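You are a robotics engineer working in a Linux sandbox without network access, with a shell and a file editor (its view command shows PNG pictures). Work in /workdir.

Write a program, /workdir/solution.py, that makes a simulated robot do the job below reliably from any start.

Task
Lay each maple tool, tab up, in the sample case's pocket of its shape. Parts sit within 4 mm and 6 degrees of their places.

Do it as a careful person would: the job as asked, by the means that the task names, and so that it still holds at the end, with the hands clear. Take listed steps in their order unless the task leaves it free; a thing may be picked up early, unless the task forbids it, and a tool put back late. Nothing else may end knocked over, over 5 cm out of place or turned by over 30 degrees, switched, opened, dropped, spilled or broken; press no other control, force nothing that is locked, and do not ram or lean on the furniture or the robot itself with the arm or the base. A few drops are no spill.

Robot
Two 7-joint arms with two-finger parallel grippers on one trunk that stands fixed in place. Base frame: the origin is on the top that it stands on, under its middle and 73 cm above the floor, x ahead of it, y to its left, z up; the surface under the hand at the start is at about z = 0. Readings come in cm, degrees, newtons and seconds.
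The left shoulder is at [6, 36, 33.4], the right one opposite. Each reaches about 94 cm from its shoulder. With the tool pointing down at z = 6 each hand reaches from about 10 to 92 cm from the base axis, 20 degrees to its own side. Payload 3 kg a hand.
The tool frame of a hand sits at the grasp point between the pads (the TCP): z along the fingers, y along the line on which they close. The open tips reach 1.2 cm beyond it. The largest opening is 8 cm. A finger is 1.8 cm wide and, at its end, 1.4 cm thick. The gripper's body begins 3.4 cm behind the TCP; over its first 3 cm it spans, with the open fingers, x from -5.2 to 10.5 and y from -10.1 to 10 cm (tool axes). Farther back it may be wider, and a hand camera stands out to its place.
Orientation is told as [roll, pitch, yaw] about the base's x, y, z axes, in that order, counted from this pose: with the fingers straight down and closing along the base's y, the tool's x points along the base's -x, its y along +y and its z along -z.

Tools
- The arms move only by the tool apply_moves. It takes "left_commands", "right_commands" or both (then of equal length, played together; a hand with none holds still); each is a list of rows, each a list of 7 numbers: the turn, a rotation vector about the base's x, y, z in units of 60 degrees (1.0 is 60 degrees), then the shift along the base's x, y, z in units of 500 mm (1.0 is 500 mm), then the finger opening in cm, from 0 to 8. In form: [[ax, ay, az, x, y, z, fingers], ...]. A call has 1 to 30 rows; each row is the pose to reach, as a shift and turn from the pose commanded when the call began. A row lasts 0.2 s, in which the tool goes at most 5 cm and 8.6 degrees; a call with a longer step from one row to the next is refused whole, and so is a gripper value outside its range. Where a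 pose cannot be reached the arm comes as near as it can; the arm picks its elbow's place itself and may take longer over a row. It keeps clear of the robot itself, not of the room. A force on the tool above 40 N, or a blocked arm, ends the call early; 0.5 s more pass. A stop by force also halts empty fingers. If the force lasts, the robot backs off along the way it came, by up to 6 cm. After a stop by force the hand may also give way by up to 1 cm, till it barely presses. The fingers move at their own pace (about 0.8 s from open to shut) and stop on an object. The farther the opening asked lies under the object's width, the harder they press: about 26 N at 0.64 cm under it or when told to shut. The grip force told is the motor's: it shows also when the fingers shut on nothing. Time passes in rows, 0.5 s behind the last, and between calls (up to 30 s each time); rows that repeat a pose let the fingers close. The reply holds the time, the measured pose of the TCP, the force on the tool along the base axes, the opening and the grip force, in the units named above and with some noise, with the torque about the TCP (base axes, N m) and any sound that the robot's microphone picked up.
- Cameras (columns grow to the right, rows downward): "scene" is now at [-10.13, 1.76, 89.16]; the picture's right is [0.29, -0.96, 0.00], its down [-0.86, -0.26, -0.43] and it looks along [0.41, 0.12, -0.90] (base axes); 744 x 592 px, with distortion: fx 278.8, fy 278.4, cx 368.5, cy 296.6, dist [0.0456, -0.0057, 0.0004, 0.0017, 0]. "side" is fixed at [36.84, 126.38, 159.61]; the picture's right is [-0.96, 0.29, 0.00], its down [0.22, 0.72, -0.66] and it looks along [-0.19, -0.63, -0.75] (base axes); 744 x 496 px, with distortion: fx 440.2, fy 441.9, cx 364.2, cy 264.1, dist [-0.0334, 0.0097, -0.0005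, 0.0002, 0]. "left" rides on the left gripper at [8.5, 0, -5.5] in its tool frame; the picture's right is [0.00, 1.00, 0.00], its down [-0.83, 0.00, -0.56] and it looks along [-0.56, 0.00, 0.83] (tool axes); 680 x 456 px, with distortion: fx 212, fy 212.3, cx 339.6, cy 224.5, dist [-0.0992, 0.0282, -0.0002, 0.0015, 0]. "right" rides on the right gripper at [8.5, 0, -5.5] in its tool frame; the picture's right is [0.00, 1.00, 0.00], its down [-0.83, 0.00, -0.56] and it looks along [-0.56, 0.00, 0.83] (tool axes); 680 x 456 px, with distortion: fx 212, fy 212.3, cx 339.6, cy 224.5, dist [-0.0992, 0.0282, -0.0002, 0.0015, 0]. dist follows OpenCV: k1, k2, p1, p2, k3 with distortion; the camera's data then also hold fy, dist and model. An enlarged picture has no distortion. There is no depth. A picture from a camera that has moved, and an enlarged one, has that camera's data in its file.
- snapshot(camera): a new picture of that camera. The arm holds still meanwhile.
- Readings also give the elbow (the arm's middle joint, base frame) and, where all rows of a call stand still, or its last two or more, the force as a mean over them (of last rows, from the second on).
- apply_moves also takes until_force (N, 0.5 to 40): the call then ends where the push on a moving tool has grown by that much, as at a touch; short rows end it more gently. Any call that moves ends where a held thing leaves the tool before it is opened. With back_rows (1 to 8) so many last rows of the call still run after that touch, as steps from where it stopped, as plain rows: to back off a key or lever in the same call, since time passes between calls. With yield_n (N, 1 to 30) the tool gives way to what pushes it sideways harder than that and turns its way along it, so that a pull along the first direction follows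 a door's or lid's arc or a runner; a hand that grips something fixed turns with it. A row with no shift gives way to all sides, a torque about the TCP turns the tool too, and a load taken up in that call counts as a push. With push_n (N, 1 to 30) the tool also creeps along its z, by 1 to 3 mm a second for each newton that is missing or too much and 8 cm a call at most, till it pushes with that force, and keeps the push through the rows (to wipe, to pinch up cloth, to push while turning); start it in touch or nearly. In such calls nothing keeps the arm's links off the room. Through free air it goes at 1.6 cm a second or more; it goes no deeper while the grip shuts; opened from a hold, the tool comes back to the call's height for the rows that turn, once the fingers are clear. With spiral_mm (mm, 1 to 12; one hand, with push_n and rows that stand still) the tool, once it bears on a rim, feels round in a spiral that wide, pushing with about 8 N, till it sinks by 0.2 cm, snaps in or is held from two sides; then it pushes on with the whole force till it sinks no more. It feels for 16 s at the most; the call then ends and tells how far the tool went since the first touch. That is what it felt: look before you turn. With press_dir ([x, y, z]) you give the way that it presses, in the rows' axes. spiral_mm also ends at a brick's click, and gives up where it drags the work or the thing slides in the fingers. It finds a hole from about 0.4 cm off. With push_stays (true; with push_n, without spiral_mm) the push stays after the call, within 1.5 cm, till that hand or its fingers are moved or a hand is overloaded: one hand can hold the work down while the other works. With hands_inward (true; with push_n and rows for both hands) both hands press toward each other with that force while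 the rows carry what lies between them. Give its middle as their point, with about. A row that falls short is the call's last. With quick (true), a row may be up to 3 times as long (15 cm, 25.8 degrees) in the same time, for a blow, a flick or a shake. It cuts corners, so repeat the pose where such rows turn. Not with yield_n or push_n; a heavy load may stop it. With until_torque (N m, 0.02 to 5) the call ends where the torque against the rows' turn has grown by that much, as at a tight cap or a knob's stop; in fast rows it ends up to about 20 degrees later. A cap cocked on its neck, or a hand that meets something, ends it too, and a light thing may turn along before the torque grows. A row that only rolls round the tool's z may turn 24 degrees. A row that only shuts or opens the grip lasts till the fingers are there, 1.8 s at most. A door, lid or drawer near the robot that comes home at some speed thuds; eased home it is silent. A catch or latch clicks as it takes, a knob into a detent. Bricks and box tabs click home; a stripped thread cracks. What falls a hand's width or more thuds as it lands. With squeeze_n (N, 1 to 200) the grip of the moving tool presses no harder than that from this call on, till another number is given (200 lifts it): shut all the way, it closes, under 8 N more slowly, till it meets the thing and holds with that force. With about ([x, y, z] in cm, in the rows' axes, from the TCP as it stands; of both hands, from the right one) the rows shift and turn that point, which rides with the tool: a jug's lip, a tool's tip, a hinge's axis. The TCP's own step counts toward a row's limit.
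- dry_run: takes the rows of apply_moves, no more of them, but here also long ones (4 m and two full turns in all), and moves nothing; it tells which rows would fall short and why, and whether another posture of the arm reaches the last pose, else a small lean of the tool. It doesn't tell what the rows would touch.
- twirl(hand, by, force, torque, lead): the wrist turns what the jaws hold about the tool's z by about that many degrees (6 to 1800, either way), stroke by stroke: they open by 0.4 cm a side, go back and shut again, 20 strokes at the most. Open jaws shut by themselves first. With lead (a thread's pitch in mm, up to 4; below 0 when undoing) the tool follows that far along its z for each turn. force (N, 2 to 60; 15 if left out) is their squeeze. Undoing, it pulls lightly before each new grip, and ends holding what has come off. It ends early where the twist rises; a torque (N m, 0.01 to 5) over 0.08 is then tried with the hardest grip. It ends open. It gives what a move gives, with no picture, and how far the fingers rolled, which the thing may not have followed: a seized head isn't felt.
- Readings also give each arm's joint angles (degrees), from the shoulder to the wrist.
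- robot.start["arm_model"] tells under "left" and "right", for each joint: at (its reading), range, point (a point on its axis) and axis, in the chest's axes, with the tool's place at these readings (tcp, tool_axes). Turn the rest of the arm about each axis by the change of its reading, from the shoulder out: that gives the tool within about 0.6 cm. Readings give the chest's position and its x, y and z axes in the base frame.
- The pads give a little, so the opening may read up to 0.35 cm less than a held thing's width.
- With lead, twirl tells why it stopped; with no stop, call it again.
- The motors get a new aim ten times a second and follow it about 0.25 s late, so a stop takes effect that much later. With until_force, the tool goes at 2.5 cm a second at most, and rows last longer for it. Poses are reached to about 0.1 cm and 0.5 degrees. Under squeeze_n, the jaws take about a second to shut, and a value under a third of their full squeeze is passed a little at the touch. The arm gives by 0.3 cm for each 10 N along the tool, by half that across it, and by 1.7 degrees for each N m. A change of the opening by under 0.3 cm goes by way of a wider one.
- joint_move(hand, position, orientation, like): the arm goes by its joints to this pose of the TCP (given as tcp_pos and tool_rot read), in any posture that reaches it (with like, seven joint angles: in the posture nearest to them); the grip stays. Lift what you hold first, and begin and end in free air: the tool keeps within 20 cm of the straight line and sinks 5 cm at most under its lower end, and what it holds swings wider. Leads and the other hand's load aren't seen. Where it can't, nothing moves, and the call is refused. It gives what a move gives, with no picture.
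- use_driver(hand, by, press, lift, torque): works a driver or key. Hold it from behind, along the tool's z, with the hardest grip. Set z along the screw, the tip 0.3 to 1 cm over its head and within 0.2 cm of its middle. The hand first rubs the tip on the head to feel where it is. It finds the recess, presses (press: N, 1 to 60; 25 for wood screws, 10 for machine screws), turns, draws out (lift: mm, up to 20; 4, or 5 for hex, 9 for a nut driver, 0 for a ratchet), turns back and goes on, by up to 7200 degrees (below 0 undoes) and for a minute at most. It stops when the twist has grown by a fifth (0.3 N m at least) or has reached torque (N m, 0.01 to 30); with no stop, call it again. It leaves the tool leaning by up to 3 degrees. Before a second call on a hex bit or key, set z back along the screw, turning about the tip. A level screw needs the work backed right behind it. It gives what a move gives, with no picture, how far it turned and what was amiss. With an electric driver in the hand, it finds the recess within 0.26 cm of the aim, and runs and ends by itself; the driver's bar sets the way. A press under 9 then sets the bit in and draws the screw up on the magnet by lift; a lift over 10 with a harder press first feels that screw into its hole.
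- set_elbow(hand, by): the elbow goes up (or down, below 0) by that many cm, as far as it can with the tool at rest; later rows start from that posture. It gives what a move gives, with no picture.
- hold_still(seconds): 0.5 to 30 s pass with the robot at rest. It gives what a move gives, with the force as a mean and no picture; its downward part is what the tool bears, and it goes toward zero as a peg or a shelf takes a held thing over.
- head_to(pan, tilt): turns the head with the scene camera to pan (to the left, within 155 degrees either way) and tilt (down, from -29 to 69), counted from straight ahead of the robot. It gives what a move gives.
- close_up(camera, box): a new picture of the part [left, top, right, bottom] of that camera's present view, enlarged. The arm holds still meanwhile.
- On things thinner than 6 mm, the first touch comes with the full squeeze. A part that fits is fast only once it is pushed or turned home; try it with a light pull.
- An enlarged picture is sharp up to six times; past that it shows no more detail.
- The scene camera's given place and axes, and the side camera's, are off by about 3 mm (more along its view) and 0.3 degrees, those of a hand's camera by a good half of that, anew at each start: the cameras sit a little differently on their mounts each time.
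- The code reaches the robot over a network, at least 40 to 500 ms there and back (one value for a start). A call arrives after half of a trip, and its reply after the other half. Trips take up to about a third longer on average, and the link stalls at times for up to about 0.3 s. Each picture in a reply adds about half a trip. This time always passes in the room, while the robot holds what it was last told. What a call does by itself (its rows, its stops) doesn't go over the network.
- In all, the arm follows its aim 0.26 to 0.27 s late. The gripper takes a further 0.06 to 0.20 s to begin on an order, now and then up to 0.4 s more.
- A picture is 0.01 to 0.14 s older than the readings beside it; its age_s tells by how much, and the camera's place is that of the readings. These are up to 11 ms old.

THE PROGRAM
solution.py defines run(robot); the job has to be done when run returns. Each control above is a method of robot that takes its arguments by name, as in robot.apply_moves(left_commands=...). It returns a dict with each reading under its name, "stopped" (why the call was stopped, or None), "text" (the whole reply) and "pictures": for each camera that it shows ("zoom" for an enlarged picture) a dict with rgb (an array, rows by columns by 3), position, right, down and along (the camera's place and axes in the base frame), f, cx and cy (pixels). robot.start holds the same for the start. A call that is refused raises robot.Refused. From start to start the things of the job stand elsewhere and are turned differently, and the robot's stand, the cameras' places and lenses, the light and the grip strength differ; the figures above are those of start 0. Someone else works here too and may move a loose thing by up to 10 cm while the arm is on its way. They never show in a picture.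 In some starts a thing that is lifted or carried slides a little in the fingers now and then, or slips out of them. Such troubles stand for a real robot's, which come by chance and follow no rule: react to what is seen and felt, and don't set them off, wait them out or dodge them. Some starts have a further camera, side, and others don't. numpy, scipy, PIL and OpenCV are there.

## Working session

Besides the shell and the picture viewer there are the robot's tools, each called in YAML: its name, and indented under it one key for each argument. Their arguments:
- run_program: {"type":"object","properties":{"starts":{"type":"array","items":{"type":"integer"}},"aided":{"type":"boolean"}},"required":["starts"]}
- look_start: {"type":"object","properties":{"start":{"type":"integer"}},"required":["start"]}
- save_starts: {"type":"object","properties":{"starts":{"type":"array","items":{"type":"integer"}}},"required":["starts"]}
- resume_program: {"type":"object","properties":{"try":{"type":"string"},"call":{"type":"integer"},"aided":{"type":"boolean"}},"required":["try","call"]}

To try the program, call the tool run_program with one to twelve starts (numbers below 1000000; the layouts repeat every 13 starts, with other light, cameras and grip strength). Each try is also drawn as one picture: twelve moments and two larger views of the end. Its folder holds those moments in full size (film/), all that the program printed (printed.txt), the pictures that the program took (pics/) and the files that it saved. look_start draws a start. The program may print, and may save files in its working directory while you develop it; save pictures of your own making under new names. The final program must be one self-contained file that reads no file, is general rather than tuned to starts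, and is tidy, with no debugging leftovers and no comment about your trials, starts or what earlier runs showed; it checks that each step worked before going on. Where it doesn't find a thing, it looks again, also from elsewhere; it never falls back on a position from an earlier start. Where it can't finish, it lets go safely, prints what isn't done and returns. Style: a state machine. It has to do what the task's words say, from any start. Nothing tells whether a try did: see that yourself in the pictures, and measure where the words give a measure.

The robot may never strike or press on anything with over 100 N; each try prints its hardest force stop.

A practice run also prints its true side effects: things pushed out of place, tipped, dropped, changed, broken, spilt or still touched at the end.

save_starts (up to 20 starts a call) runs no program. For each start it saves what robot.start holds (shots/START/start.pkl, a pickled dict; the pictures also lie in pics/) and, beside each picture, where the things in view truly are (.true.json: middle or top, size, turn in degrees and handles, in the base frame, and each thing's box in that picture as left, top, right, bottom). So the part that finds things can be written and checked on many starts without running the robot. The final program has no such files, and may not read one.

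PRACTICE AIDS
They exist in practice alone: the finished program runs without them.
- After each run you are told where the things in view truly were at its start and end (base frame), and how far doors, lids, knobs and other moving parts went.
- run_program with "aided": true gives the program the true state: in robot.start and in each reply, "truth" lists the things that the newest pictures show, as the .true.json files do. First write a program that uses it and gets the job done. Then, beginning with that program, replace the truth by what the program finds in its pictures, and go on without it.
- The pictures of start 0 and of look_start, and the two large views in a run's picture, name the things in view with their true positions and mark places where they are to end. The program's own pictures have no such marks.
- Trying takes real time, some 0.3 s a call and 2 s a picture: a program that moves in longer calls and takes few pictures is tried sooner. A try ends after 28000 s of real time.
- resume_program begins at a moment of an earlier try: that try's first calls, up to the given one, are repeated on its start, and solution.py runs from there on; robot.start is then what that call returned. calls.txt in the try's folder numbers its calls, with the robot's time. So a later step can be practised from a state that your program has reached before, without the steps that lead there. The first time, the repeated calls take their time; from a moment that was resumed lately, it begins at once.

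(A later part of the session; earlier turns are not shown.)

View /workdir/v/a.png

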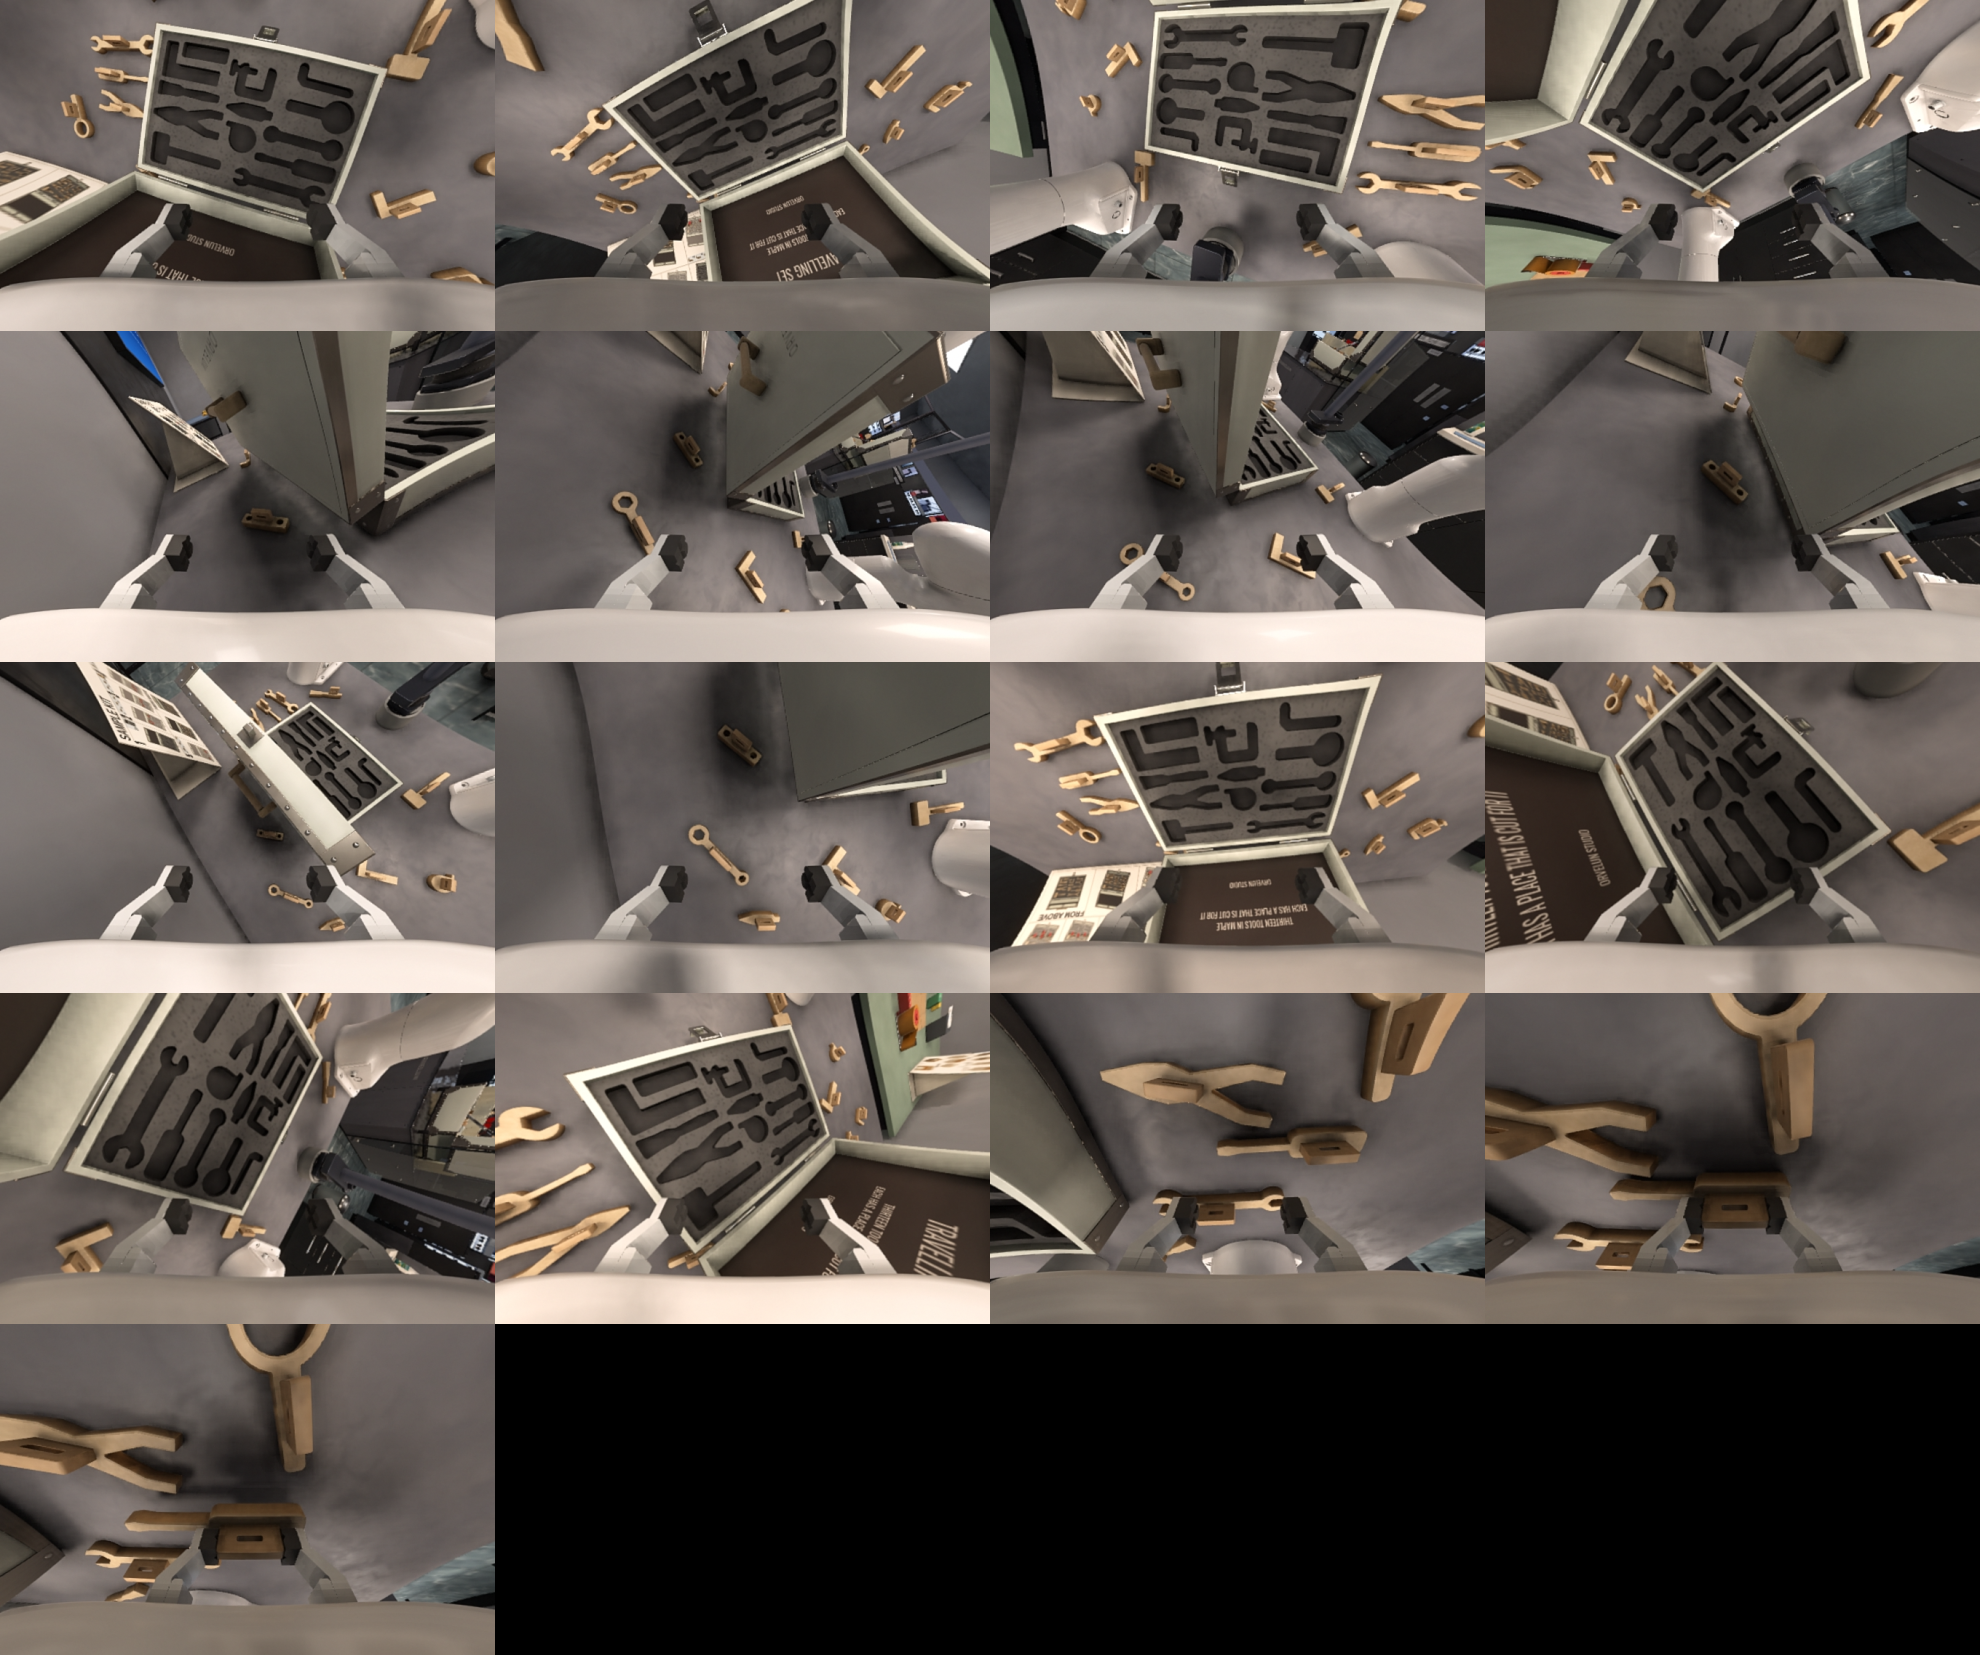

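```bash
cd /workdir; ls src dev; wc -l src/*.py; cat src/00_head.py src/10_shapes.py
```

```text
dev:
__pycache__
build.py
calib.pkl
calib.py
cam.py
feas.py
kin0.py
lib.py
mot.py
outl.py
spy.py
t2.py
t3.py
t4.py
tcase.py
tfit.py

src:
00_head.py
10_shapes.py
20_arm.py
30_vision.py
40_robot.py
45_look.py
50_plan.py
  110 src/00_head.py
  143 src/10_shapes.py
  254 src/20_arm.py
  233 src/30_vision.py
  134 src/40_robot.py
   27 src/45_look.py
  150 src/50_plan.py
 1051 total
"""Lay each maple tool, tab up, in the sample case's pocket of its shape.

Units are cm, degrees and newtons; poses are 4 x 4 matrices in the robot's base frame.
"""
import itertools
from dataclasses import dataclass, field

import cv2
import numpy as np
from scipy.ndimage import map_coordinates
from scipy.spatial import ConvexHull
from scipy.spatial.transform import Rotation

HANDS = ("left", "right")
UP = np.array([0.0, 0.0, 1.0])


# ---------------------------------------------------------------- geometry

def shift(x=0.0, y=0.0, z=0.0):
    pose = np.eye(4)
    pose[:3, 3] = x, y, z
    return pose


def turn(x=0.0, y=0.0, z=0.0):
    """The pose turned by this rotation vector."""
    pose = np.eye(4)
    pose[:3, :3] = Rotation.from_rotvec([x, y, z], degrees=True).as_matrix()
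    return pose


def inverse(pose):
    return np.linalg.inv(pose)


def place(pose, points):
    return np.asarray(points, float) @ pose[:3, :3].T + pose[:3, 3]


def unit(vectors):
    return vectors / np.maximum(np.linalg.norm(vectors, axis=-1, keepdims=True), 1e-9)


def rotation_vectors(matrices):
    """Rotation vectors in radians for a stack of rotation matrices."""
    axes = (matrices - matrices.transpose(0, 2, 1))[:, [2, 0, 1], [1, 2, 0]]
    angles = np.arctan2(np.linalg.norm(axes, axis=1), np.trace(matrices, axis1=1, axis2=2) - 1)
    return np.where(angles[:, None] > 3.14159, UP, unit(axes)) * angles[:, None]


def difference(start, end):
    """Shift and rotation vector, along the base's axes, that lead from one pose to another."""
    spin = Rotation.from_matrix(end[:3, :3] @ start[:3, :3].T).as_rotvec(degrees=True)
    return end[:3, 3] - start[:3, 3], spin


def apart(a, b):
    """Distance and angle between two poses."""
    return tuple(float(np.linalg.norm(part)) for part in difference(a, b))


def nudged(pose, step, spin=(0, 0, 0)):
    """The pose shifted, and turned about its own origin, along the base's axes."""
    result = turn(*spin) @ pose
    result[:3, 3] = pose[:3, 3] + step
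    return result


def between(start, end, count):
    """Evenly spaced poses after `start`, up to `end`."""
    step, spin = difference(start, end)
    return [nudged(start, step * t, spin * t) for t in np.arange(1, count + 1) / count]


def heading(pose):
    return float(np.degrees(np.arctan2(pose[1, 0], pose[0, 0])))


def slant(pose):
    """Angle between the pose's z axis and the vertical."""
    return float(np.degrees(np.arccos(np.clip(pose[2, 2], -1, 1))))


FINGERS_DOWN = turn(y=180)


class Box:
    """An obstacle: the space between two corners given in the frame `pose`."""

    def __init__(self, pose, low, high):
        low, high = np.array(low, float), np.array(high, float)
        self.pose = pose @ shift(*(low + high) / 2)
        self.half = (high - low) / 2
        self.extent = np.abs(self.pose[:3, :3]) @ self.half

    def local(self, points):
        return (points - self.pose[:3, 3]) @ self.pose[:3, :3]

    def distance(self, points):
        beyond = np.abs(self.local(points)) - self.half
        return np.linalg.norm(np.maximum(beyond, 0), axis=-1) + np.minimum(beyond.max(-1), 0)

    def hides(self, eye, points):
        """Which of the points the box hides from the eye."""
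        origin = self.local(eye)
        rays = self.local(points) - origin + 1e-9
        a, b = (-self.half - origin) / rays, (self.half - origin) / rays
        enter, leave = np.minimum(a, b).max(-1), np.maximum(a, b).min(-1)
        return (enter < leave) & (enter < 1) & (leave > 0)


# ---------------------------------------------------------------- the tools and the case

BODY_HEIGHT, TAB_TOP, TAB_THICKNESS = 1.5, 3.5, 0.8
FOAM_TOP, POCKET_FLOOR, POCKET_PLAY = 5.75, 4.3, 0.18
EDGE_SPACING = 0.2


def arc(x, y, radius, first, last, pieces=None):
    pieces = pieces or int(abs(last - first) / 25) + 1
    angles = np.radians(np.linspace(first, last, pieces + 1))
    return list(zip(x + radius * np.cos(angles), y + radius * np.sin(angles)))


def ring(x, radius, pieces=16):
    return arc(x, 0, radius, 0, 360, pieces)[:-1]


def mirrored(half):
    """The whole outline for the half on the positive side of the x axis."""
    return half + [(x, -y) for x, y in half[::-1] if abs(y) > 1e-6]


def along_outline(loop, spacing):
    """Evenly spaced points on a closed outline, and its direction at each."""
    points, directions = [], []
    for a, b in zip(loop, np.roll(loop, -1, 0)):
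        count = max(round(np.linalg.norm(b - a) / spacing), 1)
        points += [a + (b - a) * (k + 0.5) / count for k in range(count)]
        directions += [unit(b - a)] * count
    return np.array(points), np.array(directions)


class Shape:
    """A tool: a flat body with an upright tab along its x axis. Its frame is under the middle of the body.

    Given in mm: its pocket's place in the case, its tab's middle and length, its outline (anticlockwise), its holes."""

    def __init__(self, name, pocket, tab, outline, holes=(), reversible=False):
        self.name = name
        self.seats = [shift(*np.divide(pocket, 10), POCKET_FLOOR) @ turn(z=spin) for spin in (0, 180)[:1 + reversible]]
        self.outline = np.array(outline) / 10
        self.tab = np.array([tab[0] / 10, tab[1] / 10, (BODY_HEIGHT + TAB_TOP) / 2])
        self.tab_size = np.array([tab[2] / 10, TAB_THICKNESS, TAB_TOP - BODY_HEIGHT])
        self.radius = float(np.linalg.norm(self.outline, axis=1).max())
        self.corners, self.faces, self.walls = np.zeros((0, 3)), [], np.zeros((0, 4), int)
        self.edge_points, self.edge_directions = np.zeros((0, 3)), np.zeros((0, 3))
        self.add_prism([self.outline] + [np.array(hole) / 10 for hole in holes], (0.03, BODY_HEIGHT - 0.03))
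        tab_outline = self.tab[:2] + np.array([(1, 1), (-1, 1), (-1, -1), (1, -1)]) * (self.tab_size[:2] / 2 - 0.03)
        self.add_prism([tab_outline], (BODY_HEIGHT, TAB_TOP - 0.03))
        self.spheres = np.array([(*point, 0.75, 0.7) for point in along_outline(self.outline, 0.1)[0][::14]])
        self.pocket_points, self.pocket_directions = self.pocket_rim()

    def pocket_rim(self):
        """Points on the rim of its pocket, and the rim's direction there, in the case's frame."""
        points, directions = along_outline(self.outline, EDGE_SPACING)
        rim = points + POCKET_PLAY * directions[:, ::-1] * [1, -1]
        foam = rim + 0.2 * directions[:, ::-1] * [1, -1]
        clear = np.linalg.norm(foam[:, None] - points, axis=2).min(1) > POCKET_PLAY + 0.18
        return np.insert(rim + self.seats[0][:2, 3], 2, FOAM_TOP, 1)[clear], np.insert(directions, 2, 0, 1)[clear]

    def boxes(self, pose):
        body = Box(pose, [*self.outline.min(0), 0], [*self.outline.max(0), BODY_HEIGHT])
        return [body, Box(pose, self.tab - self.tab_size / 2, self.tab + self.tab_size / 2)]

    def add_prism(self, loops, heights):
        faces = [[], []]
        for loop in loops:
            points, directions = along_outline(loop, EDGE_SPACING)
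            for face, height in zip(faces, heights):
                face.append(len(self.corners) + np.arange(len(loop)))
                self.corners = np.vstack([self.corners, np.insert(loop, 2, height, 1)])
                self.add_edges(np.insert(points, 2, height, 1), np.insert(directions, 2, 0, 1))
            low, high = faces[0][-1], faces[1][-1]
            self.walls = np.vstack([self.walls, np.c_[low, np.roll(low, 1), np.roll(high, 1), high]])
            sides = unit(np.roll(loop, -1, 0) - loop)
            sharp = loop[(sides * np.roll(sides, 1, 0)).sum(1) < 0.75]
            uprights = np.array([(*corner, z) for corner in sharp for z in np.arange(heights[0] + 0.2, heights[1], 0.3)])
            self.add_edges(uprights.reshape(-1, 3), np.tile(UP, (len(uprights), 1)))
        self.faces += faces

    def add_edges(self, points, directions):
        self.edge_points = np.vstack([self.edge_points, points])
        self.edge_directions = np.vstack([self.edge_directions, directions])


SHAPES = [
    Shape("stubby driver", (-98.2, 50.9), (-31, 0, 39), mirrored(
        [(65, 3.7), (56.5, 5.5), (44, 3.6), (2.5, 3.6)] + arc(-4.5, 5.5, 6.5, 10, 90) + arc(-57.5, 4.5, 7.5, 90, 180))),
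    Shape("mallet", (89.9, 83.7), (12, 0, 39), mirrored(
        arc(63, 23, 4, 0, 90, 2) + arc(39, 23, 4, 90, 180, 2) + [(35, 7)] + arc(-63, 3, 4, 90, 180, 2))),
    Shape("open spanner", (-82.8, 92.8), (0, 0, 39), mirrored(
        [(58.5, 0), (62, 6), (76, 6.2)] + arc(63.3, 0, 14.3, 40, 150) + arc(-59.7, 0, 18.7, 22.5, 140)
        + [(-76, 8.8), (-57.5, 8.5), (-52.3, 0)])),
    Shape("ring spanner", (-99.1, 10.9), (0, 0, 39), mirrored(
        arc(51, 0, 11.5, 0, 148) + arc(-47, 0, 15.4, 23, 180)), [ring(-47, 9, 6), ring(51, 6.5, 6)]),
    Shape("pliers", (100, 19.8), (6, 0, 31), mirrored(
        [(63, 2.8), (31.5, 12.3), (15.8, 14.1), (0, 10.4), (-39.5, 21.4), (-63, 21), (-63, 12.2), (-42, 11.3),
         (-17, 0)])),
    Shape("tape measure", (0.3, 30), (-4, 0, 27),
          arc(-4.5, 0, 21, 10, 265) + [(25.4, -21), (25.4, -16), (16.8, -15.5)]),
    Shape("magnifier", (-110.1, -39), (16, 0, 33), mirrored(
        arc(47, 3, 4, 0, 90, 2) + arc(-28, 0, 23, 18, 180)), [ring(-28, 16.5)]),
    Shape("plumb bob", (-3.5, -15.1), (-6, 0, 29), mirrored(
        [(36.4, 1.2), (10.4, 9.6), (-23, 9.6), (-26.5, 5.5), (-36.3, 4.7)])),
    Shape("clamp", (4.9, -60.9), (-7, 18.5, 35),
          arc(12.5, 16.5, 8.5, 0, 90) + arc(-26.5, 16.5, 8.5, 90, 180) + arc(-27, -15, 8, 180, 270)
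          + [(-24, -23), (-24, 11.5), (9.5, 11.5), (9.5, -11), (-5, -11), (-5, -17), (9.5, -17), (10, -23),
             (16.5, -22.2), (20.5, -17), (29, -17), (29, -25), (35, -25), (35, -3.5), (29, -3.5), (29, -11),
             (21.3, -11)]),
    Shape("dusting brush", (105, -22.2), (-24, 0, 30), mirrored(
        [(55, 10.3), (33.5, 8.2), (18.4, 8.2), (8, 4.3), (-31.4, 6), (-55, 4.1)])),
    Shape("pocket level", (88.9, -89), (0, 0, 30), mirrored([(38, 10), (-38, 10)]),
          [ring(-27.5, 5.5, 12), ring(27.5, 5.5, 12)], reversible=True),
    Shape("angle key", (-105.3, -86.8), (2, 10, 33),
          [(41.4, 5), (31.5, 15.1)] + arc(-36.2, 9.9, 5.2, 90, 270, 6) + [(27.5, 4.7), (31, 1)]
          + arc(36.2, -9.9, 5.2, 180, 360, 6)),
    Shape("try square", (107.9, -70), (13, 17, 39), [(50, 27), (-50, 27), (-50, 7), (31, 7), (31, -27), (50, -27)]),
]


# The case's frame is on the table under its middle: x runs along the hinge to the right, y toward the hinge.
CASE_HALF, CASE_HEIGHT, CASE_RIM = np.array([18.0, 13.1]), 6.4, 1.0
LID_HINGE = shift(0, 13.5, 6.5) @ turn(x=-12)
TABLE_LOW, TABLE_HIGH = np.array([-68.0, -40.0]), np.array([68.0, 45.0])

# The leaflet's frame is on the table under the middle of its board's lower edge, with y pointing away from the reader.
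LEAFLET_BOARD, LEAFLET_HALF_WIDTH, LEAFLET_LENGTH, LEAFLET_DEPTH = turn(x=-28), 21.0, 30.0, 19.5


def case_boxes(case):
    (x, y), rim = CASE_HALF, CASE_RIM
    spans = [([-x, -y, 0], [x, y, FOAM_TOP]), ([-3, -y - 3.2, 0], [3, -y, 5.8]),
             ([-x, -y, 0], [x, rim - y, CASE_HEIGHT]), ([-x, y - rim, 0], [x, y + 1, CASE_HEIGHT]),
             ([-x, -y, 0], [rim - x, y, CASE_HEIGHT]), ([x - rim, -y, 0], [x, y, CASE_HEIGHT])]
    return [Box(case, *span) for span in spans] + [Box(case @ LID_HINGE, [-x, 0, 0], [x, 4.4, 27])]


def leaflet_boxes(leaflet):
    half = LEAFLET_HALF_WIDTH
    return [Box(leaflet @ LEAFLET_BOARD, [-half, -0.3, 0], [half, 5, LEAFLET_LENGTH]),
            Box(leaflet, [-half, 6, 0], [half, LEAFLET_DEPTH, 10])]
```

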